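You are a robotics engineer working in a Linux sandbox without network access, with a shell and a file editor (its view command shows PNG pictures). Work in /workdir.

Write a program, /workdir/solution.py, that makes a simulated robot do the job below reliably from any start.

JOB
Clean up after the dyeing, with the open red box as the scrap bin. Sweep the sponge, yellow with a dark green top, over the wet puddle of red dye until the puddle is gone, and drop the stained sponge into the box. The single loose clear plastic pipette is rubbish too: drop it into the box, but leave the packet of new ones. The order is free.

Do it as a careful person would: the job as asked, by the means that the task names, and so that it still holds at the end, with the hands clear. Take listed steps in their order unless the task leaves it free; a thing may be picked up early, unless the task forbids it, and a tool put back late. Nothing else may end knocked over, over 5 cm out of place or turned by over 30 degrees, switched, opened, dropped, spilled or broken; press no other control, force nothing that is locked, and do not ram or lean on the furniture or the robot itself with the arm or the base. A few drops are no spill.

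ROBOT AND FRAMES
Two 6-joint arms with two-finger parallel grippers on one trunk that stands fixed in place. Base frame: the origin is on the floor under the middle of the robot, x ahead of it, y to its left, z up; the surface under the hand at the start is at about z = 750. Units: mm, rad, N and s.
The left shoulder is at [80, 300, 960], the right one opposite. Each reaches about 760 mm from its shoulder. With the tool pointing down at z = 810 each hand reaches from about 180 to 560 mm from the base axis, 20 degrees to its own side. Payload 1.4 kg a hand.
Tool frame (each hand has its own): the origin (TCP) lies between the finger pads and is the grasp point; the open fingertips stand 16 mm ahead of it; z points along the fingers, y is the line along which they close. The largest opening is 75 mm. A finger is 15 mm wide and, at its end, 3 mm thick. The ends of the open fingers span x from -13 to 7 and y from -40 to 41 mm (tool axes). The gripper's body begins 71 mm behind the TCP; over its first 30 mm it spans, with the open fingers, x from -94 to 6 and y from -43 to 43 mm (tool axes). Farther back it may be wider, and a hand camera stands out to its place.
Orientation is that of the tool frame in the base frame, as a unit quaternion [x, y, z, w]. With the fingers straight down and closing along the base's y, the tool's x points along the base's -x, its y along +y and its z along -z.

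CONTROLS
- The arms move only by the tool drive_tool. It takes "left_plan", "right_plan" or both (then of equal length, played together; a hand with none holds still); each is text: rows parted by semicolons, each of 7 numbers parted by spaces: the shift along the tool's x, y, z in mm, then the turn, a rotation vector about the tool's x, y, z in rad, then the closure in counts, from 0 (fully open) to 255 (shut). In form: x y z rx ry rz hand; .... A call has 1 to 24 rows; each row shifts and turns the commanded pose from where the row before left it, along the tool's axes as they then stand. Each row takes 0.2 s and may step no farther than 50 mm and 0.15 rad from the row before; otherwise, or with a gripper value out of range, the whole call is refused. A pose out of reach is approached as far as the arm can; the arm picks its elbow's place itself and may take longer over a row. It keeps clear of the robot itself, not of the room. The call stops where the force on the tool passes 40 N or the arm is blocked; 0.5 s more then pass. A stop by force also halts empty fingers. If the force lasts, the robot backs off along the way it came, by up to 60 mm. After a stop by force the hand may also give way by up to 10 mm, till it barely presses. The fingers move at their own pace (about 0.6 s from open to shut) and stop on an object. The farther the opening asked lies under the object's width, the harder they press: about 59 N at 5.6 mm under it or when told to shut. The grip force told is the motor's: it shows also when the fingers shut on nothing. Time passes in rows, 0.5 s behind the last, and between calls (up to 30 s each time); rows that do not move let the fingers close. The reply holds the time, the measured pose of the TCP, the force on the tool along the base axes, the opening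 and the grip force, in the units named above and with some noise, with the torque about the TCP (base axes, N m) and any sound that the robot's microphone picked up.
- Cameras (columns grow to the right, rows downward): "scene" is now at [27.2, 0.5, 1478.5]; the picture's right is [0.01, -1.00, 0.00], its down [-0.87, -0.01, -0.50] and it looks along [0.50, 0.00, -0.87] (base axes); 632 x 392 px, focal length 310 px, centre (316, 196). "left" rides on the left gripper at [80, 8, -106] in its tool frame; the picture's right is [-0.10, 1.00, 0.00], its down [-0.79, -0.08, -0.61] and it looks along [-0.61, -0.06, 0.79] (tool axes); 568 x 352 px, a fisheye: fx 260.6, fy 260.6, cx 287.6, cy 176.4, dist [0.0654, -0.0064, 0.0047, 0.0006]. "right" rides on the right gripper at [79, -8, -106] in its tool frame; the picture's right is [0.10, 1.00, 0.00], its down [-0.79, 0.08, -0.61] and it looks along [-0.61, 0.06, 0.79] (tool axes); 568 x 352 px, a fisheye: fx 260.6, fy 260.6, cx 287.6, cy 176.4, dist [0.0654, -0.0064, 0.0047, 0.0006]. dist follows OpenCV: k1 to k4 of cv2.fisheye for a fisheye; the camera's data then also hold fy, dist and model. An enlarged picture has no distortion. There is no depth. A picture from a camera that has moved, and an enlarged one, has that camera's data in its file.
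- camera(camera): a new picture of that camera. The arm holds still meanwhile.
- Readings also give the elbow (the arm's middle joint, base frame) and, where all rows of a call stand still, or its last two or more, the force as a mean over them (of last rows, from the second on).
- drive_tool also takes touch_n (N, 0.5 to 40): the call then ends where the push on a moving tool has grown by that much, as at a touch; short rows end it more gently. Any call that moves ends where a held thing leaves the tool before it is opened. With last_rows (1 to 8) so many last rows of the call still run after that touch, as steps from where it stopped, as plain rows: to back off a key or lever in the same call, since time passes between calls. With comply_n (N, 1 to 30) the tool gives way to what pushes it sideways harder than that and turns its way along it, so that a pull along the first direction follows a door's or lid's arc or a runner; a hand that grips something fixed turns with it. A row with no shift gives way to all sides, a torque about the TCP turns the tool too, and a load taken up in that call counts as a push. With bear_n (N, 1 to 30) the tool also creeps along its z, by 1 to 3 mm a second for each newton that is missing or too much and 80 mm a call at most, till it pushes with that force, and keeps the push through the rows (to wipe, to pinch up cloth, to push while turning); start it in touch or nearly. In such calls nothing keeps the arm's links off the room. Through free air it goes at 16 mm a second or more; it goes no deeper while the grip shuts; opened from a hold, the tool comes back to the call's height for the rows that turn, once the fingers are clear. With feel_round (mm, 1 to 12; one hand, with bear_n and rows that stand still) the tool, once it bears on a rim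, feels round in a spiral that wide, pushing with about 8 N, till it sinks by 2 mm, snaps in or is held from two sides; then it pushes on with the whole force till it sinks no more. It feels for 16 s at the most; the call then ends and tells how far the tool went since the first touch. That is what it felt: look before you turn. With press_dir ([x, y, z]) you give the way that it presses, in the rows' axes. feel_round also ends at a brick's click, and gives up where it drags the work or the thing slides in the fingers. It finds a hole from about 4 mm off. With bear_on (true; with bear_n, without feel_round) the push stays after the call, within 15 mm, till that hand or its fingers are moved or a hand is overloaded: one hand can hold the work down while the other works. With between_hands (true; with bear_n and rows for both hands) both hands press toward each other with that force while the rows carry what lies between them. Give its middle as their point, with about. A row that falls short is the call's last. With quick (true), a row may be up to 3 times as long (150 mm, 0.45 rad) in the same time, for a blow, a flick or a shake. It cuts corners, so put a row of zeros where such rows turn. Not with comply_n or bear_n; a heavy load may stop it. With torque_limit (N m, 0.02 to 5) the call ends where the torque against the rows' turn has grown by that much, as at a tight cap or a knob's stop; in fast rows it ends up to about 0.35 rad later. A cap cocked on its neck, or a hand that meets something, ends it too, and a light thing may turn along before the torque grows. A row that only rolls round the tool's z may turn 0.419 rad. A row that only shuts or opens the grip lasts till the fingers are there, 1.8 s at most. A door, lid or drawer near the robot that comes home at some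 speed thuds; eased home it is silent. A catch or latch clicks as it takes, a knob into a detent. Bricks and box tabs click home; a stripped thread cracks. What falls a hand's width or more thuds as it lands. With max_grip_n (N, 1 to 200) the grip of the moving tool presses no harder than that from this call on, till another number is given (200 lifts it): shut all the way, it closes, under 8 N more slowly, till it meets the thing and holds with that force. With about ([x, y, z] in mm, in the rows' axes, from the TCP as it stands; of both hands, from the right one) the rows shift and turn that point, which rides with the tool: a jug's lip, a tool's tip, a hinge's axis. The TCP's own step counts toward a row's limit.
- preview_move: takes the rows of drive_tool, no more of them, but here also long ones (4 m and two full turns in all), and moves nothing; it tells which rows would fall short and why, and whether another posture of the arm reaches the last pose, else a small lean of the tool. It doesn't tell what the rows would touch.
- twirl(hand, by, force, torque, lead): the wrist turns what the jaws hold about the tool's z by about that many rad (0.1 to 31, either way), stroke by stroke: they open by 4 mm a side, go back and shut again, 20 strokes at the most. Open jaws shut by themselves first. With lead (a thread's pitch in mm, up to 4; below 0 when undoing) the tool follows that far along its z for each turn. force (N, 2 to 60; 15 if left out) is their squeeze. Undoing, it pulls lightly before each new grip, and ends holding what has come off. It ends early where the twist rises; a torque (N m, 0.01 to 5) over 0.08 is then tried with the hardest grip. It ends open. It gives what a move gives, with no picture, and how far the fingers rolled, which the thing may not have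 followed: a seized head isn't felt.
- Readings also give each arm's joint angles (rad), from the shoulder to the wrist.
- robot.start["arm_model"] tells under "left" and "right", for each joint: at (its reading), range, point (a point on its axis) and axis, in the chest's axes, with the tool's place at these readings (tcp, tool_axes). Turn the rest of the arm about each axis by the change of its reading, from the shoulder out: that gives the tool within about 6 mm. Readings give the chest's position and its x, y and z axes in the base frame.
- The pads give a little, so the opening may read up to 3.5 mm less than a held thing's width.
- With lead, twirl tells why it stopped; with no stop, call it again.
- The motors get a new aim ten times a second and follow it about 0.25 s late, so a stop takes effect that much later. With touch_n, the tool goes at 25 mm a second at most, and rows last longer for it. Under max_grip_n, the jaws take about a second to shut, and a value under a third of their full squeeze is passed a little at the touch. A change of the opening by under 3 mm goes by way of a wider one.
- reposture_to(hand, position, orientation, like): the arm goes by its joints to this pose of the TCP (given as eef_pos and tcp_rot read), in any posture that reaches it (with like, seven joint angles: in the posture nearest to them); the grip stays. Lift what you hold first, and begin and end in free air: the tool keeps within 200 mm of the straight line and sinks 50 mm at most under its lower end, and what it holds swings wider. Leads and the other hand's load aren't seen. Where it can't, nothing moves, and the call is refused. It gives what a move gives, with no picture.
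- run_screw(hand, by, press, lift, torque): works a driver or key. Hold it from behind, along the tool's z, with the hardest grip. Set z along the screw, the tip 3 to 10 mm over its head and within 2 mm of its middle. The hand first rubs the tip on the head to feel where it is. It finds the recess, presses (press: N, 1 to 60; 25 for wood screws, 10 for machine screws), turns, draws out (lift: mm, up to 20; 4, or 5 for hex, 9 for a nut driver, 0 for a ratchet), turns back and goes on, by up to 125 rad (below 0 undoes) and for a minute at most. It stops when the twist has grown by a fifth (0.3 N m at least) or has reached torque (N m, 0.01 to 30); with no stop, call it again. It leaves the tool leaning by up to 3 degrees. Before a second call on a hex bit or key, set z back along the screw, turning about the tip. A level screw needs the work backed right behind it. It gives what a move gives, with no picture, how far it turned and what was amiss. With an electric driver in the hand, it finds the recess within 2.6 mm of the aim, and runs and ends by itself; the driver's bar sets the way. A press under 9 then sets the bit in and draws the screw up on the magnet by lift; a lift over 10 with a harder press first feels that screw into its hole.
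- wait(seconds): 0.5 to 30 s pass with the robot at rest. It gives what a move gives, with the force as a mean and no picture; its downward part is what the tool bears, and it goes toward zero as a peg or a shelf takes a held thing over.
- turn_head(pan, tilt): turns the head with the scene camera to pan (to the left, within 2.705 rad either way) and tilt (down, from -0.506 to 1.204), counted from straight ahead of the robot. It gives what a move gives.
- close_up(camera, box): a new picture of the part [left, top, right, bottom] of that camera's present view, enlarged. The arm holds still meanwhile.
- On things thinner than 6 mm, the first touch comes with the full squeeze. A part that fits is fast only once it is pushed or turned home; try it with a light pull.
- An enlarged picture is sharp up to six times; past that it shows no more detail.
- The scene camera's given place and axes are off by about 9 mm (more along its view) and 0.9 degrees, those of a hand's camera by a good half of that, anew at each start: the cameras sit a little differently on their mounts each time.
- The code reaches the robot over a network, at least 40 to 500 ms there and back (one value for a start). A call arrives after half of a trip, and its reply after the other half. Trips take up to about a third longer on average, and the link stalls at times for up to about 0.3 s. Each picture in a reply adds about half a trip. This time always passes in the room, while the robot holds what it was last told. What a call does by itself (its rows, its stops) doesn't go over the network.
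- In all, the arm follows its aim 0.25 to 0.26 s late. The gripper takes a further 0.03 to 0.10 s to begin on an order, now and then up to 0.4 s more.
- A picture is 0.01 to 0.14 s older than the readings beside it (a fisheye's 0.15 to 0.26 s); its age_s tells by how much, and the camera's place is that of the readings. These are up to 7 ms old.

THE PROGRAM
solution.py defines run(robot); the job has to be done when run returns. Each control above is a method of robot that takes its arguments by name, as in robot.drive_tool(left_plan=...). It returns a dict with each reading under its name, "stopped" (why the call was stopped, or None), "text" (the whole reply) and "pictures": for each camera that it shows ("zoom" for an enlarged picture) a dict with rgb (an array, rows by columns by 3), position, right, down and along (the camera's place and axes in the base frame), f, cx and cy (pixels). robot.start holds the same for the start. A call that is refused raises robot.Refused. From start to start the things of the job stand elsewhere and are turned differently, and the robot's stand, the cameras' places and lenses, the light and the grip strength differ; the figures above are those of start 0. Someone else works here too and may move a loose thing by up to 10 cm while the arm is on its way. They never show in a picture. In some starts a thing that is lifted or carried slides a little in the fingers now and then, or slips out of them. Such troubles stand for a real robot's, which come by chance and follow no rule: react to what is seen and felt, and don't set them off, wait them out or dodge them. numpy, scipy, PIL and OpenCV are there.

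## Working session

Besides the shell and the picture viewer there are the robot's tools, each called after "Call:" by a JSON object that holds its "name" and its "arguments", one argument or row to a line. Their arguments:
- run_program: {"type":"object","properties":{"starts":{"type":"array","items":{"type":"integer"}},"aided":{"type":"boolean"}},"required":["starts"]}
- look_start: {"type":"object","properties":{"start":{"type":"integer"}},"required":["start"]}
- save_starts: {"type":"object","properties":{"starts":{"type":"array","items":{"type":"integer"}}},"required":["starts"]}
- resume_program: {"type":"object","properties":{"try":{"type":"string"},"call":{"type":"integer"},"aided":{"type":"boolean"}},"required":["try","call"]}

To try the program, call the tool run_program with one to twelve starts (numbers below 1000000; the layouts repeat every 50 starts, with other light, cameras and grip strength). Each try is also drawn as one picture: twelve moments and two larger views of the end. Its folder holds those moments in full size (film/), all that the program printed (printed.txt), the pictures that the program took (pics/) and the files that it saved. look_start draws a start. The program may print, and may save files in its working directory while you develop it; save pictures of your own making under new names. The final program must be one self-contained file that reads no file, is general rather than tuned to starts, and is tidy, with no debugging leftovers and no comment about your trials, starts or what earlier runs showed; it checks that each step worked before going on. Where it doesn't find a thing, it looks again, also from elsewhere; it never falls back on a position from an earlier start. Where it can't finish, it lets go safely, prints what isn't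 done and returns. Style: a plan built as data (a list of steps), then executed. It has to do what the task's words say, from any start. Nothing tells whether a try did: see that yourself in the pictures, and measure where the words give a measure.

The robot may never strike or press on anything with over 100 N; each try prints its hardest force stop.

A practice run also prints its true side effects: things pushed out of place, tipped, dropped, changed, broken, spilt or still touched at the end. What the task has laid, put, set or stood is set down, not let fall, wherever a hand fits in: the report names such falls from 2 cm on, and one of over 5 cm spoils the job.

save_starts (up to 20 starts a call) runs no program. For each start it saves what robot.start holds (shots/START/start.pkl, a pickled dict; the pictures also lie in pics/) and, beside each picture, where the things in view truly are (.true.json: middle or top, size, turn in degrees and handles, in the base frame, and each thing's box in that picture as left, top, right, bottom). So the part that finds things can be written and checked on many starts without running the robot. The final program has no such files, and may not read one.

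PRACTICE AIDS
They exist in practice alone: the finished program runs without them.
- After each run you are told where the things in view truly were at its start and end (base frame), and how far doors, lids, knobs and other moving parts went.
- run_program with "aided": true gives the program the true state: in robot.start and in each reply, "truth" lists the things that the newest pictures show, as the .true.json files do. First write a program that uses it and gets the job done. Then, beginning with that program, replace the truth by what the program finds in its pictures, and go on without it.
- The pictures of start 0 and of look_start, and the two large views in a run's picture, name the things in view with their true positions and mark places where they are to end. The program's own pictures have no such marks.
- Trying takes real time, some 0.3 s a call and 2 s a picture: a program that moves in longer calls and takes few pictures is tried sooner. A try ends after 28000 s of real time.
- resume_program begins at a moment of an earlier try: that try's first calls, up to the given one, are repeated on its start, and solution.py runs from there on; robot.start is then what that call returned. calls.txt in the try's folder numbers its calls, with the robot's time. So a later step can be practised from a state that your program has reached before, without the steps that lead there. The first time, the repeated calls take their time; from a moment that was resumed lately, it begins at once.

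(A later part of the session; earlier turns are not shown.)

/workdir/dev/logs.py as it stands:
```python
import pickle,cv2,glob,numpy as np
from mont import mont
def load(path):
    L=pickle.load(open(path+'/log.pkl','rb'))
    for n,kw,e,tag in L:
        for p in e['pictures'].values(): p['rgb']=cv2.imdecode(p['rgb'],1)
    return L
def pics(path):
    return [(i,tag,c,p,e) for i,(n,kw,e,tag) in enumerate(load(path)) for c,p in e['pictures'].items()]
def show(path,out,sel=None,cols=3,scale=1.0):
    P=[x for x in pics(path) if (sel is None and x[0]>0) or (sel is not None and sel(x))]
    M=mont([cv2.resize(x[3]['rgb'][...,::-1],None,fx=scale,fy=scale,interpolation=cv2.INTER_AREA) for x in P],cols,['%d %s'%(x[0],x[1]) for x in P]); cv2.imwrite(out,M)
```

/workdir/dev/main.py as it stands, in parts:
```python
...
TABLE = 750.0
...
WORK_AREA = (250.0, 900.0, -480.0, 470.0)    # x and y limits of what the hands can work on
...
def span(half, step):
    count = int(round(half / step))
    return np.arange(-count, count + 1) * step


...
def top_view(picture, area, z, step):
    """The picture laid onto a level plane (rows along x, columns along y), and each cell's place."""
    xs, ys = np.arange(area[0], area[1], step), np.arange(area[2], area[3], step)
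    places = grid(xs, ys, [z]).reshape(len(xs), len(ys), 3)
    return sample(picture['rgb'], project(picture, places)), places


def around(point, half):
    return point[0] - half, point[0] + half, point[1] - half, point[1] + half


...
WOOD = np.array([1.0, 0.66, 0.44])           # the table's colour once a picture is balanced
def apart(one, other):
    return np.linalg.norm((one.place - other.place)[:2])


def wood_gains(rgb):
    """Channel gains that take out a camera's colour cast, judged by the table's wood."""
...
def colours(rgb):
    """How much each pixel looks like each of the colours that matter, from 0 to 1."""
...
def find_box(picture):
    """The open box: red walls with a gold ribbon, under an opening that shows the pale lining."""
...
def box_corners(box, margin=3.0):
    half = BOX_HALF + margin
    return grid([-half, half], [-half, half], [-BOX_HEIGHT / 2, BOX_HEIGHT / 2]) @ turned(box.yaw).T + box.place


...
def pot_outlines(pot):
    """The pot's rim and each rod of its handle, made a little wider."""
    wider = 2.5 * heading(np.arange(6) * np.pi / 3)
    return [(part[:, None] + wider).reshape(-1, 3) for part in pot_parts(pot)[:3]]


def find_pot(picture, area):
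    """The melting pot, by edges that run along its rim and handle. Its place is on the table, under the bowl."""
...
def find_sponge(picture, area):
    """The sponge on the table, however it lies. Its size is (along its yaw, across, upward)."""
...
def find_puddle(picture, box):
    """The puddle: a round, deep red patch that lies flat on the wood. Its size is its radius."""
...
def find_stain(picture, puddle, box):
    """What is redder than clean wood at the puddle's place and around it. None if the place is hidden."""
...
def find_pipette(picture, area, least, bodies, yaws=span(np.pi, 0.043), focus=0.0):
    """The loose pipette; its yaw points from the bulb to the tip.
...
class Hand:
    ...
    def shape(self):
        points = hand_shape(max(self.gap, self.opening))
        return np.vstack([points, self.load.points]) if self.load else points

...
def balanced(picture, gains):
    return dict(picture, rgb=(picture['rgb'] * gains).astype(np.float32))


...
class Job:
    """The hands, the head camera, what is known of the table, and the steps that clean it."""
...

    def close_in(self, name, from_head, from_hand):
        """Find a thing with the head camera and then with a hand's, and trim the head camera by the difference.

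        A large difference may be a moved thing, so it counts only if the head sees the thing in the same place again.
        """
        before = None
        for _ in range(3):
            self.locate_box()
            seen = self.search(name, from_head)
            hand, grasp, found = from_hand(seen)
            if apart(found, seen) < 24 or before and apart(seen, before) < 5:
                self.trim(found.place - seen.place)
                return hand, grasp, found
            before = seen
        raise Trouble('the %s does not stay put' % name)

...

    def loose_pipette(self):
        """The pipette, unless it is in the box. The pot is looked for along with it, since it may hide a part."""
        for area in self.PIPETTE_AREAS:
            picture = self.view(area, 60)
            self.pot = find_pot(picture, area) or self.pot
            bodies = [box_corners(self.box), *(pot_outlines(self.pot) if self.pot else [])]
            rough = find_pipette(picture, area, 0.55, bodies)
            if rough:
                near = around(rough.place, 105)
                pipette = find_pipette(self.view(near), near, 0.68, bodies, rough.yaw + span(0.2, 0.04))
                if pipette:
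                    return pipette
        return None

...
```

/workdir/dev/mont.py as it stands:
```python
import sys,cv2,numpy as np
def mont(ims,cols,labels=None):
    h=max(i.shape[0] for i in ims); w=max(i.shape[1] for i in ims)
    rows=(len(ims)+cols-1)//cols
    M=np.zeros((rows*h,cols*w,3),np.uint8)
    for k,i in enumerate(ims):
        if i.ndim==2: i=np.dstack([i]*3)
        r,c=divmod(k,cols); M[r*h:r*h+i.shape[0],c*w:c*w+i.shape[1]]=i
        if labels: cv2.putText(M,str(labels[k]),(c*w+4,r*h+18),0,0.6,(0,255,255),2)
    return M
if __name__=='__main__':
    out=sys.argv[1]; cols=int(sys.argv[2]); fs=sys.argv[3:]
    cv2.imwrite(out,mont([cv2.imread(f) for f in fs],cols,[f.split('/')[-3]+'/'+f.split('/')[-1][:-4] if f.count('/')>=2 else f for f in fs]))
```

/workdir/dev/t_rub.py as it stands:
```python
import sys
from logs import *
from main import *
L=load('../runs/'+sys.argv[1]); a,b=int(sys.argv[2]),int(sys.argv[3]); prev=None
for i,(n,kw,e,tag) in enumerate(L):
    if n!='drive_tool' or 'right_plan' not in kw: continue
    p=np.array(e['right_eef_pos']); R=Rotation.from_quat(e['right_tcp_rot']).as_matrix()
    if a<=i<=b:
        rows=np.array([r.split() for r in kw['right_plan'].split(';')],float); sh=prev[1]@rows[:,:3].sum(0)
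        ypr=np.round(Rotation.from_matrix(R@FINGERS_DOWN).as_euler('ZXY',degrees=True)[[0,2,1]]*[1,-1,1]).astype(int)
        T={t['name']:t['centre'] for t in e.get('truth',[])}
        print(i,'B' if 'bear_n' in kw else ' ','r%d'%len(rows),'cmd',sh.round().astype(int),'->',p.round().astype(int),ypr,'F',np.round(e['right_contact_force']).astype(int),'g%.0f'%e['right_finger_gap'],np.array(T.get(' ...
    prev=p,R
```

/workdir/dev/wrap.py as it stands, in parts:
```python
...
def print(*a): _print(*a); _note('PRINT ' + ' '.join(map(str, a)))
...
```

```bash
cd /workdir/dev && python ev.py 029; echo; grep -v "find_pot" ../runs/029_start179/trace.txt | cut -c1-130 | tail -36; echo; grep -v "find_pot\|find_box" ../runs/029_start182/trace.txt | cut -c1-130 | head -24
```

```text
029_start168 stain 0.052 0.018 0.018 | gaps 34 29 28 | | swings 0 relay 0
029_start169 stain 0.063 0.013 0.014 | gaps 35 31 28 | 46:gif[29  7  1]@drop_in_ 156:pip[9 4 0]@drop_in_ | swings 0 relay 0
029_start170 stain 0.015 0.016 | gaps 33 26 26 | 17:pip[ 16 -34   0]@straddle 38:pip[-27  26   0]@pick_pip | the pipette is not where it was swings 1 relay 0
029_start171 stain 0.081 0.023 0.024 | gaps 29 24 23 | 148:pip[1 9 0]@drop_in_ | swings 0 relay 0
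029_start174 stain 0.002 0.001 | gaps 31 28 27 | | swings 0 relay 0
029_start175 stain 0.012 0.011 | gaps 31 26 26 | | swings 0 relay 0
029_start176 stain 0.008 0.010 | gaps 30 27 27 | | swings 0 relay 0
029_start178 stain 0.013 0.012 | gaps 34 30 29 | 28:pip[ 4 -6  1]@grip | swings 0 relay 0
029_start179 stain 0.012 0.010 | gaps 24 22 22 | 64:pip[3 7 0]@grip 102:spo[-11 -14  15]@straddle 103:spo[ 8 20  0]@grip | the sponge lies outside the box the box is not to be seen the box is not to be seen the box is not to be seen the box is not to be seen the box is not to be seen NOT DONE swings 0 relay 1
029_start181 stain 0.031 0.008 0.008 | gaps 34 28 39 | | swings 0 relay 1
029_start182 stain 0.028 0.013 0.014 | gaps 34 40 31 | 29:pip[ 5 -7  2]@grip 73:spo[5 3 4]@straddle 75:spo[ 9  6 -3]@straddle 77:spo[-2 -7  0]@grip | the left hand does not get where it should swings 0 relay 0
029_start185 stain 0.047 0.026 0.026 | gaps 26 26 26 | 162:pip[-7 -7  0]@drop_in_ | swings 0 relay 0

106 t190 find_box None
108 t194 find_box [ 691.2 -104.2  798.5] yaw 34 s 0.642 
108 t194 plan_wipe [ 488. -214.  775.] ypr[11. 21.  0.] cost 0 along 0
133 t242 find_stain None strength 0.012 mean 0.001 change -1.000
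134 t242 find_box [ 693.7 -106.3  798.5] yaw 33 s 0.669 
134 t242 plan_wipe [ 488. -214.  775.] ypr[11. 21.  0.] cost 0 along 0
159 t290 find_stain None strength 0.010 mean 0.000 change 0.004
159 t290 PRINT wipe up the puddle: done
159 t290 plan_drop [ 680. -103.  862.] ypr[17. 50.  0.] cost 0 along 0
162 t294 find_box [ 690.4 -105.   798.5] yaw 33 s 0.654 
166 t299 LET GO sponge at [ 680. -103.  861.] gap 19.4 planned pts [ 691. -100.  857.]
168 t299    truth sponge [671.0, -109.0, 857.0] gift box [690.0, -126.0, 798.0]
173 t307 find_sponge [ 878.5 -285.1  766. ] yaw 162 s 0.602 [90. 60. 32.]
173 t307 PRINT drop the sponge into the box: the sponge lies outside the box
174 t307 find_box None
177 t310 find_box None
180 t312 find_box None
180 t312 PRINT drop the sponge into the box: the box is not to be seen
183 t314 find_box None
186 t316 find_box None
189 t318 find_box None
189 t318 PRINT drop the sponge into the box: the box is not to be seen
192 t320 find_box None
195 t322 find_box None
198 t324 find_box None
198 t324 PRINT drop the sponge into the box: the box is not to be seen
201 t326 find_box None
204 t327 find_box None
207 t330 find_box None
207 t330 PRINT drop the sponge into the box: the box is not to be seen
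210 t331 find_box None
213 t333 find_box None
216 t335 find_box None
216 t335 PRINT drop the sponge into the box: the box is not to be seen
216 t335 PRINT drop the sponge into the box: NOT DONE
216 t335 PRINT move the hands clear: done

5 t5 camera_shift [-0.2 -1.2 -2.1]
8 t8 camera_shift [ 2.5  3.  -5.5]
9 t8 PRINT find the box: done
11 t8 find_pipette [554.5 270.  756.3] yaw 33 s 0.920 
12 t8 find_pipette [554.5 270.  756.3] yaw 33 s 0.944 
12 t8 plan_drop [681. -48. 877.] ypr[-45.  57.  23.] cost 0 along 0
12 t8 TAKER left [502. 236. 766.] ypr[33.  9.  0.] cost 10 along -58
15 t31 find_pipette [548.2 258.2 756.3] yaw 36 s 0.761 
21 t38 find_pipette [545.8 263.5 756.3] yaw 36 s 0.793 
25 t42 find_pipette [547.3 263.5 756.3] yaw 36 s 0.815 
28 t50 GRIP left [497. 227. 766.] ypr[36.  9.  0.] cost 11 along -58 at [500. 227. 768.]
29 t51    gap 12.0
29 t51 plan_swing 0.0
31 t54 plan_drop [678. -51. 877.] ypr[-40.  59.  16.] cost 0 along 0
38 t66 PRINT drop the pipette into the box: the left hand does not get where it should
38 t66 plan_drop [678. -51. 877.] ypr[-40.  59.  16.] cost 0 along 0
44 t75 LET GO pipette at [677. -52. 878.] gap 11.8 planned pts [706. -91. 917.]
46 t75    truth pipette [705.0, -87.0, 902.0] gift box [699.0, -87.0, 798.0]
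54 t86 find_pipette None
55 t86 find_pipette None
56 t86 find_pipette [ 784.4 -180.5  756.3] yaw -16 s 0.631 
57 t86 find_pipette None
57 t86 PRINT drop the pipette into the box: done
57 t86 PRINT move the hands clear: done
```

View /workdir/out/m.png

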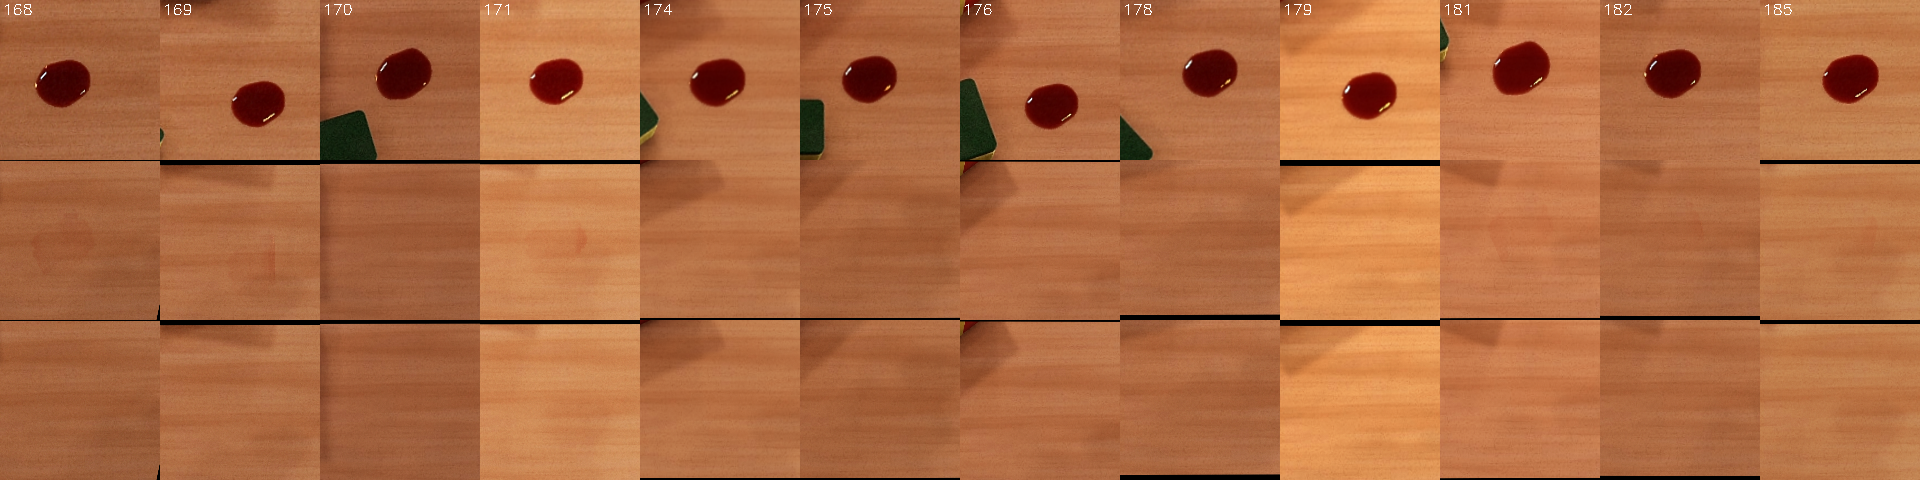

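```bash
cd /workdir/dev && grep -v "find_pot" ../runs/029_start179/trace.txt | cut -c1-130 | head -62; python t_rub.py 029_start179 92 106; cat > t_show.py <<'EOF'
import sys
from logs import *
from main import *
L=load('../runs/'+sys.argv[1]); g=wood_gains(L[0][2]['pictures']['scene']['rgb']); print(g)
V=[]
for j in map(int,sys.argv[2:]):
    for c,p in L[j][2]['pictures'].items():
        im=p['rgb']; s=480/im.shape[0]; V.append(cv2.resize(im,None,fx=s,fy=s)[:480,:,::-1]); print(j,c,im.shape,(im[...,0]>=250).mean())
cv2.imwrite('../out/m.png',np.hstack(V))
EOF
python t_show.py 029_start179 9 173 174
```

```text
5 t5 camera_shift [-2.4 -3.4 -1.5]
8 t8 camera_shift [-4.7  0.6  3.1]
9 t8 find_box [ 681.  -126.1  798.5] yaw 34 s 0.639 
9 t8 PRINT find the box: done
10 t8 find_box [ 681.2 -126.6  798.5] yaw 34 s 0.644 
11 t8 find_pipette [532.6 208.6 756.3] yaw 34 s 0.897 
12 t8 find_pipette [532.6 208.6 756.3] yaw 34 s 0.939 
12 t8 plan_drop [ 632. -112.  878.] ypr[-25.  59. -16.] cost 0 along 0
12 t8 plan_drop None
12 t8 TAKER left [481. 175. 767.] ypr[34.  6. -3.] cost 12 along -58
15 t30 find_pipette [547.6 213.1 756.3] yaw 35 s 0.738 
19 t36 find_pipette [548.  212.6 756.3] yaw 35 s 0.802 
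22 t42 GRIP left [497. 178. 767.] ypr[35.  6. -3.] cost 14 along -58 at [502. 178. 768.]
23 t44    gap 11.7
23 t44 plan_swing 0.0
25 t47 plan_drop None
27 t53 find_box [ 696.7 -122.6  798.5] yaw 33 s 0.642 
28 t53 plan_set_down [509.  13. 766.] ypr[-10.  17.   0.] cost 74 along 0
33 t63 LET GO pipette at [513.  11. 772.] gap 11.7 planned pts [575.  -1. 775.]
35 t63    truth pipette [569.0, 5.0, 771.0] gift box [690.0, -126.0, 798.0]
42 t75 find_box [ 696.5 -122.1  798.5] yaw 34 s 0.639 
43 t75 find_pipette [576.6   2.7 756.3] yaw -10 s 0.748 
44 t75 find_pipette [576.5   2.4 756.3] yaw -10 s 0.930 
44 t75 plan_drop None
44 t75 plan_drop [ 646. -112.  872.] ypr[-9. 57.  5.] cost 0 along 0
44 t75 TAKER right [511.  15. 764.] ypr[-10.  27.   0.] cost 21 along -58
49 t99 find_pipette [578.7  18.7 756.3] yaw -10 s 0.837 
56 t106 find_pipette [578.2  12.3 756.3] yaw -10 s 0.813 
60 t110 find_pipette [581.3  11.5 756.3] yaw -10 s 0.739 
63 t117 GRIP right [515.  23. 764.] ypr[-10.  30.   0.] cost 8 along -58 at [514.  25. 775.]
64 t118    gap 12.2
64 t118 plan_swing 0.0
68 t123 plan_drop None
68 t123 plan_drop [ 648. -103.  871.] ypr[-9. 57.  5.] cost 0 along 0
71 t129 find_box [ 700.9 -113.9  798.5] yaw 31 s 0.608 
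73 t133 LET GO pipette at [ 647. -105.  866.] gap 12.2 planned pts [ 710. -117.  890.]
75 t133    truth pipette [703.0, -120.0, 866.0] gift box [690.0, -126.0, 798.0]
81 t142 find_box [ 701.2 -113.6  798.5] yaw 34 s 0.641 
82 t142 find_pipette None
83 t142 find_pipette None
84 t142 find_pipette None
84 t142 PRINT drop the pipette into the box: done
84 t142 PRINT move the hands clear: done
85 t142 find_puddle [ 505. -222.  750.] yaw 0 s 1060.224 32.3
86 t142 find_box [ 701.3 -113.5  798.5] yaw 34 s 0.642 
87 t142 find_sponge [419.1 -20.5 766. ] yaw 157 s 0.948 [90. 60. 32.]
87 t142 sponge_grasp [412. -17. 775.] ypr[-23.  21.   0.] cost 11 along 0
91 t174 find_sponge [409.3 -11.5 766. ] yaw 155 s 0.890 [90. 60. 32.]
91 t174 sponge_grasp [402.  -8. 775.] ypr[-25.  21.   0.] cost 13 along 0
93 t175 find_sponge [410.6 -17.  766. ] yaw 154 s 0.837 [90. 60. 32.]
93 t175 sponge_grasp [404. -14. 775.] ypr[-26.  21.   0.] cost 12 along 0
95 t177 find_sponge [410.6 -19.9 766. ] yaw 156 s 0.792 [90. 60. 32.]
95 t177 sponge_grasp [404. -17. 775.] ypr[-24.  21.   0.] cost 13 along 0
100 t180 find_sponge [410.3 -18.8 766. ] yaw 155 s 0.813 [90. 60. 32.]
102 t183 GRIP right [403. -16. 775.] ypr[-24.  21.   0.] cost 13 along 0 at [405. -16. 776.]
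103 t187    gap 24.3
106 t190 find_box None
108 t194 find_box [ 691.2 -104.2  798.5] yaw 34 s 0.642 
108 t194 plan_wipe [ 488. -214.  775.] ypr[11. 21.  0.] cost 0 along 0
133 t242 find_stain None strength 0.012 mean 0.001 change -1.000
134 t242 find_box [ 693.7 -106.3  798.5] yaw 33 s 0.669 
134 t242 plan_wipe [ 488. -214.  775.] ypr[11. 21.  0.] cost 0 along 0
92   r3 cmd [ 12   1 -46] -> [402  -7 822] [-25  21   0] F [-2 -2  1] g75 [409 -28 766] [ 690 -126] 
94   r1 cmd [  2  -7 -14] -> [403 -13 807] [-26  21   0] F [1 1 2] g75 [409 -28 766] [ 690 -126] 
96   r1 cmd [ 0 -4  0] -> [403 -18 801] [-24  21  -1] F [5 5 0] g75 [409 -28 766] [ 690 -126] 
97   r1 cmd [1 1 4] -> [401 -20 801] [-24  21  -1] F [ 5  4 -2] g75 [409 -28 766] [ 690 -126] 
98   r1 cmd [2 3 6] -> [402 -18 804] [-24  21   0] F [-1 -1 -2] g75 [409 -28 766] [ 690 -126] 
99   r1 cmd [1 2 3] -> [404 -16 808] [-24  21   0] F [-1  0 -2] g75 [409 -28 766] [ 690 -126] 
101   r5 cmd [ -1   1 -33] -> [408 -12 791] [-24  22   1] F [0 0 3] g75 [408 -30 768] [ 690 -126] 
102   r3 cmd [ -4  -4 -16] -> [405 -16 776] [-24  22   0] F [-1 -1  2] g75 [397 -44 783] [ 690 -126] 
103   r1 cmd [0 0 0] -> [405 -14 772] [-24  21   0] F [1 1 1] g24 [405 -24 783] [ 690 -126] 
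104   r3 cmd [ 0  0 55] -> [402 -19 814] [-24  20  -1] F [-3 -3 -1] g22 [401 -27 824] [ 690 -126] 
105   r5 cmd [ 5  5 93] -> [405 -14 908] [-24  21   1] F [-3 -3 -3] g22 [404 -23 917] [ 690 -126] 
[1.         1.15866667 1.13793103]
9 zoom (392, 632, 3) 0.09992572978558512
173 zoom (392, 632, 3) 0.056449399380005164
174 zoom (392, 632, 3) 0.09959474296047532
```

View /workdir/out/m.png

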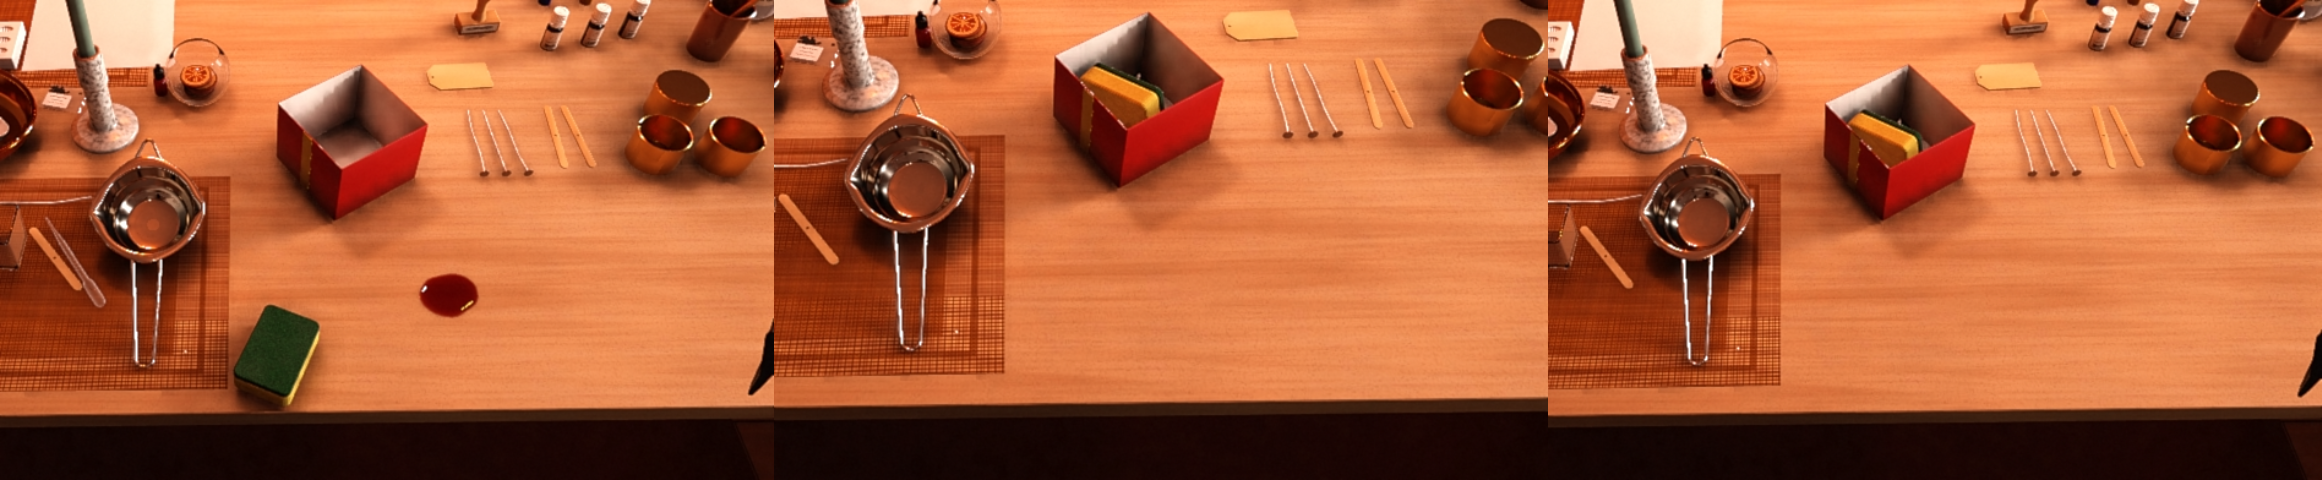

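```bash
cd /workdir/dev && ls ../shots | wc -l && cat > t_gain.py <<'EOF'
import sys,glob
from logs import *
from main import *
import pickle
def first(run):
    L=pickle.load(open(run+'/log.pkl','rb')); 
    dec=lambda p: dict(p,rgb=cv2.imdecode(p['rgb'],1))
    z=[e for n,kw,e,t in L if 'zoom' in e['pictures']][0]
    return dec(L[0][2]['pictures']['scene']),dec(z['pictures']['zoom'])
out=[]
for run in sorted(glob.glob('../runs/02[056789]_*')):
    try: s,z=first(run)
    except Exception as ex: continue
    g=wood_gains(s['rgb']); v,_=top_view(balanced(z,g),(380,560,-400,-300),TABLE,3); m=np.median(v.reshape(-1,3),0)
    b=find_box(balanced(z,g))
    out.append((b.score if b else 0,run[8:],g.round(2),m.round(),(m/m[0]).round(2)))
out.sort(key=lambda o:o[0])
for o in out[:10]+out[-3:]: print('%.3f'%o[0],*o[1:])
print(np.percentile([o[4] for o in out],[0,5,50,95,100],axis=0))
EOF
python t_gain.py; python t_show.py 029_start179 0 100
```

```text
72
0.639 029_start179 [1.   1.16 1.14] [234. 157.  91.] [1.   0.67 0.39]
0.779 020_start114 [1.   1.07 1.14] [154.  94.  59.] [1.   0.61 0.39]
0.780 027_start114 [1.   1.07 1.14] [154.  94.  59.] [1.   0.61 0.39]
0.815 020_start117 [1.   1.02 0.98] [168. 108.  69.] [1.   0.65 0.41]
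0.824 029_start176 [1.   1.04 1.06] [184. 115.  74.] [1.   0.63 0.4 ]
0.828 020_start115 [1.   1.04 1.07] [163.  98.  62.] [1.   0.6  0.38]
0.830 020_start102 [1.   1.09 1.14] [184. 113.  71.] [1.   0.62 0.39]
0.832 025_start130 [1.   1.06 1.07] [209. 144.  92.] [1.   0.69 0.44]
0.833 026_start130 [1.   1.06 1.07] [209. 144.  92.] [1.   0.69 0.44]
0.833 027_start130 [1.   1.06 1.07] [209. 144.  93.] [1.   0.69 0.44]
0.904 025_start133 [1.   1.05 1.1 ] [179. 107.  68.] [1.   0.6  0.38]
0.916 028_start161 [1.   1.05 1.07] [208. 131.  81.] [1.   0.63 0.39]
0.951 020_start118 [1.   1.05 1.1 ] [206. 132.  84.] [1.   0.64 0.41]
[[1.         0.58999997 0.36000001]
 [1.         0.59750001 0.3775    ]
 [1.         0.63       0.40000001]
 [1.         0.69       0.44      ]
 [1.         0.69999999 0.47      ]]
[1.         1.15866667 1.13793103]
0 scene (392, 632, 3) 0.19104398088349264
0 right (352, 568, 3) 0.001770566581306018
0 left (352, 568, 3) 0.0011303617157490398
100 right (352, 568, 3) 1.5004801536491677e-05
```

View /workdir/out/m.png

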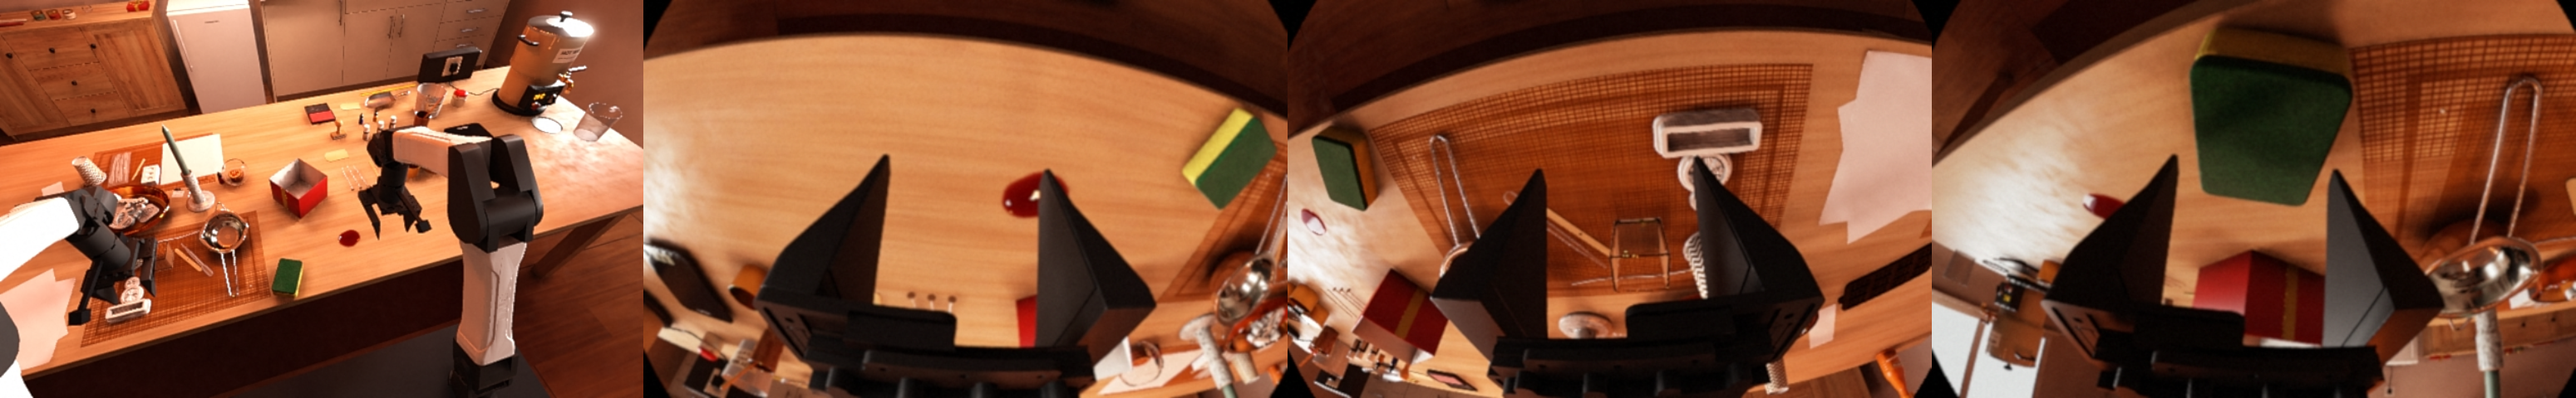

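```bash
cd /workdir/dev && grep -v "find_pot" ../runs/029_start169/trace.txt | cut -c1-130 | sed -n 5,26p; sed -e 's/right_/left_/g' -e "s/'sponge'/'pipette'/" t_rub.py > t_left.py; python t_left.py 029_start169 30 52; echo; python t_left.py 029_start182 30 47; echo; python t_rub.py 029_start182 66 79; grep  "sponge" ../runs/029_start182/trace.txt | cut -c1-130 | head -12
```

```text
10 t8 find_box [ 665.9 -215.5  798.5] yaw 79 s 0.849 
11 t8 find_pipette [525.1 157.3 756.3] yaw 34 s 0.898 
12 t8 find_pipette [525.3 157.6 756.3] yaw 34 s 0.928 
12 t8 plan_drop None
12 t8 plan_drop [ 604. -249.  895.] ypr[ 68. -18. -43.] cost 0 along 0
12 t8 TAKER right [468. 120. 763.] ypr[34. 33.  0.] cost 19 along -58
17 t31 find_pipette [555.8 187.1 756.3] yaw 34 s 0.647 
22 t40 find_box [ 666.1 -216.   798.5] yaw 78 s 0.852 
23 t40 find_pipette [525.1 157.3 756.3] yaw 34 s 0.909 
24 t40 find_pipette [525.3 157.6 756.3] yaw 34 s 0.929 
24 t40 plan_drop None
24 t40 plan_drop [ 604. -249.  895.] ypr[ 68. -18. -43.] cost 0 along 0
24 t40 TAKER right [468. 120. 763.] ypr[34. 33.  0.] cost 19 along -58
28 t62 find_pipette [559.2 187.1 756.3] yaw 34 s 0.632 
32 t68 find_pipette [555.7 182.7 756.3] yaw 34 s 0.586 
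34 t73 GRIP right [499. 143. 763.] ypr[34. 36.  3.] cost 28 along -58 at [505. 150. 778.]
35 t75    gap 11.5
35 t75 plan_swing 0.0
38 t78 plan_drop None
38 t78 plan_drop [ 636. -226.  899.] ypr[ 63.  -2. -47.] cost 0 along 0
41 t85 find_box [ 697.4 -192.4  798.5] yaw 78 s 0.844 
43 t88 LET GO pipette at [ 635. -226.  900.] gap 11.5 planned pts [ 688. -196.  868.]

30   r3 cmd [ 0  0 55] -> [496 225 803] [36  8  0] F [ 0  1 -2] g12 [542 257 792] [699 -87] 
31   r5 cmd [ 8 -1 96] -> [501 225 899] [36 10 -2] F [ 8 -1  0] g12 [547 257 889] [699 -87] 
32   r20 cmd [235 -38 -70] -> [674 -44 933] [-39  59  16] F [-3  2 -2] g12 [702 -78 954] [699 -87] 
33   r1 cmd [-2 -4 -8] -> [675 -49 933] [-40  60  16] F [ 8 -5  0] g12 [702 -83 957] [699 -87] 
34   r1 cmd [-3  1 -8] -> [672 -48 919] [-41  58  15] F [-11   7  -2] g12 [699 -83 943] [699 -87] 
35   r1 cmd [1 0 4] -> [671 -48 913] [-41  58  15] F [ 6 -2  0] g12 [699 -84 936] [699 -87] 
36   r1 cmd [ 2  0 12] -> [674 -49 939] [-40  60  16] F [-4  3 -1] g12 [701 -84 963] [699 -87] 
37   r1 cmd [-1  1 -9] -> [674 -48 939] [-40  59  16] F [-10   6   0] g12 [699 -83 963] [699 -87] 
38   r1 cmd [ -1   0 -14] -> [671 -47 907] [-41  57  15] F [12 -7  0] g12 [698 -83 929] [699 -87] 
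39   r1 cmd [-3  1 15] -> [669 -46 918] [-41  57  15] F [ 3 -2 -1] g12 [697 -82 940] [699 -87] 
40   r1 cmd [ 4 -2  8] -> [671 -48 924] [-41  58  16] F [-3  3 -3] g12 [698 -83 946] [699 -87] 
41   r1 cmd [ 2 -1  2] -> [673 -48 928] [-40  59  16] F [ 8 -5  0] g12 [700 -84 951] [699 -87] 
43   r6 cmd [  5  -3 -50] -> [679 -52 898] [-40  60  16] F [ 9 -5  0] g12 [706 -88 923] [699 -87] 
44   r3 cmd [ -1   1 -20] -> [677 -52 878] [-40  59  16] F [-3  1  1] g12 [705 -87 902] [699 -87] 
47   r1 cmd [0 0 0] -> [676 -51 877] [-40  58  16] F [-3  2  0] g40 [703 -92 760] [699 -87] 

66   r3 cmd [ 30   8 -42] -> [497   6 835] [-9 22  1] F [3 4 0] g75 [501  -5 766] [699 -87] 
67   r1 cmd [  1  -5 -13] -> [498   3 823] [-10  21   0] F [-6 -4 -1] g75 [501  -5 766] [699 -87] 
69   r1 cmd [ -2  -5 -16] -> [499   1 809] [-10  21   0] F [2 2 2] g75 [501  -5 766] [699 -87] 
70   r1 cmd [-3 -3 -2] -> [496  -3 803] [-10  21  -1] F [5 5 1] g75 [501  -5 766] [699 -87] 
71   r1 cmd [0 1 3] -> [497  -4 802] [-10  21   0] F [2 3 0] g75 [501  -5 766] [699 -87] 
72   r1 cmd [0 2 5] -> [495  -5 801] [-10  21  -1] F [ 4  3 -3] g75 [501  -5 766] [699 -87] 
73   r1 cmd [2 3 7] -> [498  -3 805] [-10  21   0] F [-4 -3 -2] g75 [506  -2 770] [699 -87] 
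75   r4 cmd [  4   2 -30] -> [507   4 796] [-10  23   2] F [4 3 1] g75 [515   4 767] [699 -87] 
76   r3 cmd [ -5  -5 -20] -> [503   2 774] [-10  21   1] F [-4 -3  3] g75 [515   3 766] [699 -87] 
77   r1 cmd [0 0 0] -> [501   0 772] [-10  21   0] F [9 8 1] g34 [513  -4 766] [699 -87] 
78   r3 cmd [ 0  0 55] -> [497  -3 812] [-10  19  -1] F [-1  1 -1] g40 [508  -8 802] [699 -87] 
79   r5 cmd [ 1  1 96] -> [497  -3 920] [-10  22   1] F [-1 -1  0] g31 [508  -8 911] [699 -87] 
60 t86 find_sponge [501.5 -10.3 766. ] yaw 172 s 0.944 [90. 60. 32.]
60 t86 sponge_grasp [494.  -9. 775.] ypr[-8. 21.  0.] cost 8 along 0
65 t125 find_sponge [5.055e+02 2.000e-01 7.660e+02] yaw 170 s 0.976 [90. 60. 32.]
65 t125 sponge_grasp [498.   1. 775.] ypr[-10.  21.   0.] cost 11 along 0
68 t128 find_sponge [504.2  -3.2 766. ] yaw 170 s 0.976 [90. 60. 32.]
68 t128 sponge_grasp [497.  -2. 775.] ypr[-10.  21.   0.] cost 9 along 0
74 t132 find_sponge [509.3  -1.9 766. ] yaw 168 s 0.961 [90. 60. 32.]
164 t296 LET GO sponge at [703. -88. 881.] gap 25.2 planned pts [714. -85. 879.]
166 t296    truth sponge [718.0, -84.0, 876.0] gift box [699.0, -87.0, 799.0]
172 t306 find_sponge [764.3 -85.7 766. ] yaw -5 s 0.762 [90. 60. 32.]
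173 t306 find_sponge [765.7 -85.2 766. ] yaw -5 s 0.741 [90. 60. 32.]
173 t306 PRINT drop the sponge into the box: done
```

```bash
cd /workdir/dev && cat > t_gain2.py <<'EOF'
import sys,glob,pickle
from main import *
from multiprocessing import Pool
dec=lambda p: dict(p,rgb=cv2.imdecode(p['rgb'],1))
def table_gains(z,target):
    v,_=top_view(z,(380,800,-380,0),TABLE,3); px=v.reshape(-1,3)
    return wood_gains(px)*np.array(target)/WOOD
def f(run):
    try: L=pickle.load(open(run+'/log.pkl','rb'))
    except Exception: return None
    Z=[(t,dec(e['pictures']['zoom'])) for n,kw,e,t in L if 'zoom' in e['pictures'] and t.split('/')[0]!='' ]
    s=dec(L[0][2]['pictures']['scene']); z=Z[0][1]
    last=[p for t,p in Z if 'loose_sponge' in t][-1:]
    res=[]
    for g in (wood_gains(s['rgb']), table_gains(z,[1,.64,.41]), table_gains(z,WOOD)):
        b=find_box(balanced(z,g)); sp=find_sponge(balanced(z,g),WORK_AREA); pu=b and find_puddle(balanced(z,g),b)
        e=last and find_sponge(balanced(last[0],g),WORK_AREA); eb=last and find_box(balanced(last[0],g))
        res.append([b.score if b else 0, sp.score if sp else 0, pu.size if pu else 0, e.score if e and apart(e,b)>130 else 0, eb.score if eb else 0,*g[1:]])
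    return run[8:],np.array(res)
R=[r for r in Pool(2).map(f,sorted(glob.glob('../runs/02[0789]_*')+glob.glob('../runs/019_*'))) if r]
A=np.array([r[1] for r in R]); np.set_printoptions(precision=3,suppress=True,linewidth=150)
for k in range(3):
    print('method',k); print(np.percentile(A[:,k],[0,5,50,95,100],axis=0))
    print([R[i][0] for i in np.argsort(A[:,k,0])[:3]],[R[i][0] for i in np.argsort(A[:,k,4])[:3]])
EOF
time python t_gain2.py
```

```text
method 0
[[ 0.639  0.796 31.321  0.     0.604  0.955  0.943]
 [ 0.788  0.836 31.44   0.     0.665  1.02   0.991]
 [ 0.863  0.902 32.563  0.     0.721  1.06   1.099]
 [ 0.904  0.951 33.796  0.     0.79   1.128  1.18 ]
 [ 0.951  0.965 34.376  0.602  0.807  1.159  1.223]]
['029_start179', '020_start114', '027_start114'] ['029_start179', '020_start103', '019_start62']
method 1
[[ 0.759  0.796 31.321  0.     0.637  0.967  0.94 ]
 [ 0.805  0.843 31.44   0.     0.658  1.023  1.001]
 [ 0.858  0.899 32.495  0.     0.72   1.099  1.141]
 [ 0.914  0.956 33.796  0.     0.806  1.156  1.238]
 [ 0.949  0.967 34.279  0.     0.815  1.173  1.274]]
['027_start114', '020_start114', '020_start115'] ['020_start114', '020_start100', '027_start133']
method 2
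[[ 0.748  0.808 31.321  0.     0.653  0.997  1.009]
 [ 0.8    0.853 31.345  0.     0.664  1.055  1.074]
 [ 0.849  0.904 32.493  0.     0.734  1.134  1.225]
 [ 0.913  0.957 33.643  0.     0.804  1.192  1.328]
 [ 0.946  0.968 34.279  0.     0.839  1.21   1.367]]
['027_start114', '020_start114', '020_start115'] ['020_start114', '020_start100', '027_start133']
real	2m34.452s
user	4m6.628s
sys	0m32.894s
```

```bash
cd /workdir/dev && python t_rub.py 029_start169 33 52; python t_show.py 029_start182 68 74
```

```text
33   r3 cmd [  0   0 -14] -> [504 149 779] [35 36  3] F [4 4 3] g27 [ 421 -101  766] [ 688 -218] 
34 B r7 cmd [0 0 0] -> [505 150 778] [35 37  3] F [-1  0  5] g27 [ 421 -101  766] [ 688 -218] 
35   r1 cmd [0 0 0] -> [508 149 778] [35 37  3] F [1 2 4] g12 [ 421 -101  766] [ 688 -218] 
36   r3 cmd [ 0  0 55] -> [506 147 816] [35 36  3] F [-8 -8  1] g12 [ 421 -101  766] [ 688 -218] 
37   r5 cmd [-10 -10  82] -> [494 134 881] [34 35  3] F [ 1  2 -2] g12 [ 421 -101  766] [ 688 -218] 
38   r1 cmd [ 1  2 17] -> [495 137 903] [35 37  3] F [8 8 1] g12 [ 421 -101  766] [ 688 -218] 
39   r14 cmd [  62 -326 -178] -> [ 636 -225  946] [ 63   0 -46] F [8 2 0] g12 [ 421 -101  766] [ 688 -218] 
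40   r1 cmd [-1 -1  1] -> [ 636 -227  949] [ 63  -1 -47] F [-7 -4 -2] g12 [ 421 -101  766] [ 688 -218] 
42   r5 cmd [  0   1 -49] -> [ 636 -225  911] [ 62   0 -48] F [6 3 1] g12 [ 421 -101  766] [ 688 -218] 
43   r2 cmd [ -1  -1 -12] -> [ 635 -226  900] [ 64  -2 -47] F [-1 -1  2] g12 [ 421 -101  766] [ 688 -218] 
46   r1 cmd [0 0 0] -> [ 634 -226  897] [ 64  -2 -47] F [-4 -2  0] g40 [ 421 -101  766] [ 717 -211] 
48   r1 cmd [ 0  0 13] -> [ 633 -227  904] [ 65  -3 -46] F [ 3  1 -1] g40 [ 421 -101  766] [ 717 -211] 
49   r1 cmd [0 0 7] -> [ 633 -227  908] [ 65  -3 -46] F [-5 -3 -2] g40 [ 421 -101  766] [ 717 -211] 
50   r23 cmd [-208 -283   71] -> [ 269 -450  928] [-35   0   0] F [ 0  0 -1] g40 [ 421 -101  766] [ 717 -211] 
[1.         1.02432    1.05925926]
68 right (352, 568, 3) 0.004796534891165173
74 right (352, 568, 3) 7.00224071702945e-05
```

View /workdir/out/m.png

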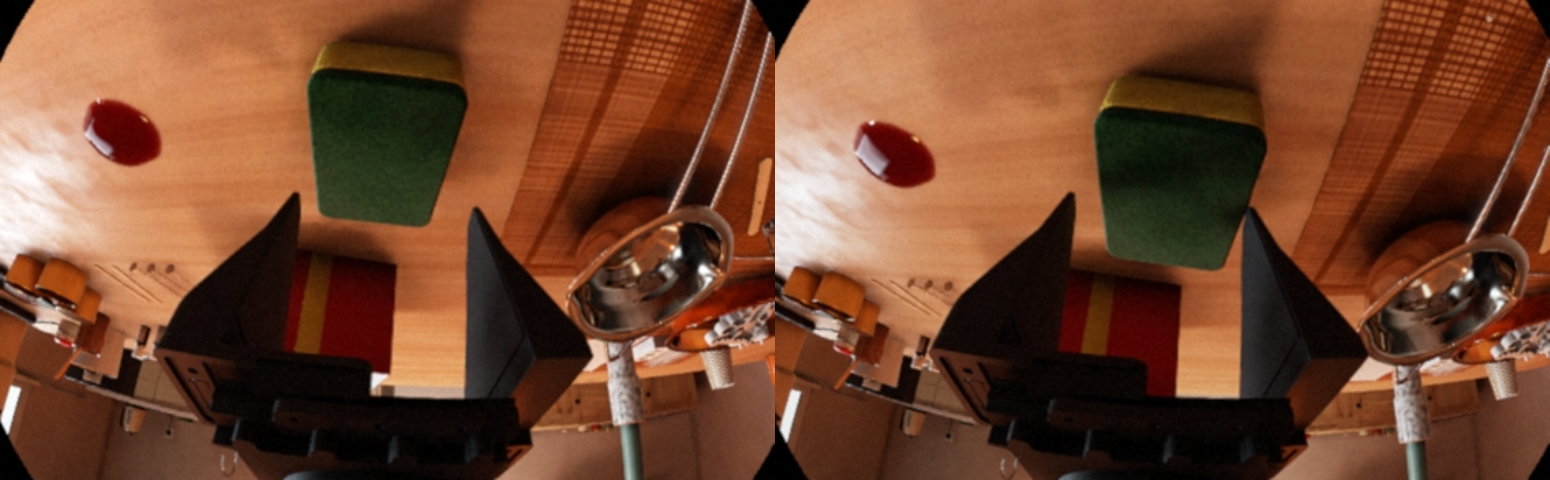

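```bash
cd /workdir/dev && cat > t_gain3.py <<'EOF'
import sys,glob,pickle
from main import *
from multiprocessing import Pool
dec=lambda p: dict(p,rgb=cv2.imdecode(p['rgb'],1))
def f(run):
    try: L=pickle.load(open(run+'/log.pkl','rb'))
    except Exception: return None
    Z=[(t,dec(e['pictures']['zoom'])) for n,kw,e,t in L if 'zoom' in e['pictures']]
    s=dec(L[0][2]['pictures']['scene']); z=Z[0][1]
    P=[p for t,p in Z if 'loose_pipette' in t]; S=[p for t,p in Z if t.endswith('search/view') and 'close_in' not in t and 'locate' not in t]
    res=[]
    for g in (wood_gains(s['rgb']), wood_gains(top_view(z,(380,800,-380,0),TABLE,3)[0]), wood_gains(top_view(z,Job.BIN_AREA,TABLE,3)[0])):
        b=find_box(balanced(z,g)); area=Job.PIPETTE_AREAS[0]; p=balanced(P[0],g); pot=find_pot(p,area)
        bodies=[box_corners(b),*(pot_outlines(pot) if pot else [])]
        r=find_pipette(p,area,0.3,bodies); near=around(r.place,105)
        q=find_pipette(balanced(P[1],g),near,0.3,bodies,r.yaw+span(.2,.04))
        pu=find_puddle(balanced(z,g),b); st=[find_stain(balanced(x,g),pu,b) for x in S[-1:]]
        v,_=top_view(balanced(z,g),(330,560,-330,-20),TABLE,2); w=(colours(v)['wood']>0.5).mean()
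        res.append([b.score,pot.score if pot else 0,r.score,q.score if q else 0,st[0].strength if st and st[0] else -1,st[0].drop is not None if st and st[0] else -1,w,*g[1:]])
    return run[8:],np.array(res)
R=[r for r in Pool(2).map(f,sorted(glob.glob('../runs/02[789]_*'))) if r]
A=np.array([r[1] for r in R]); np.set_printoptions(precision=3,suppress=True,linewidth=150)
for k in range(3):
    print('method',k); print(np.percentile(A[:,k],[0,5,50,95,100],axis=0))
EOF
time python t_gain3.py
```

```text
method 0
[[0.639 0.55  0.761 0.891 0.    0.    0.496 0.955 0.943]
 [0.799 0.57  0.849 0.899 0.008 0.    0.537 1.014 0.976]
 [0.864 0.611 0.904 0.941 0.015 0.    0.739 1.062 1.1  ]
 [0.899 0.65  0.931 0.951 0.031 0.    0.871 1.137 1.192]
 [0.916 0.676 0.936 0.953 0.037 0.    0.921 1.159 1.223]]
method 1
[[0.748 0.551 0.727 0.875 0.001 0.    0.498 0.997 1.009]
 [0.811 0.571 0.821 0.894 0.009 0.    0.542 1.047 1.07 ]
 [0.853 0.611 0.892 0.933 0.015 0.    0.743 1.132 1.234]
 [0.895 0.652 0.927 0.95  0.029 0.    0.877 1.192 1.33 ]
 [0.92  0.677 0.938 0.952 0.036 0.    0.924 1.208 1.367]]
method 2
[[0.748 0.551 0.729 0.876 0.001 0.    0.498 0.997 0.998]
 [0.81  0.571 0.818 0.893 0.009 0.    0.542 1.054 1.083]
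 [0.855 0.612 0.891 0.932 0.015 0.    0.743 1.136 1.25 ]
 [0.895 0.652 0.926 0.949 0.029 0.    0.877 1.201 1.345]
 [0.921 0.677 0.938 0.952 0.036 0.    0.924 1.218 1.392]]
real	8m20.284s
user	12m58.260s
sys	1m31.835s
```

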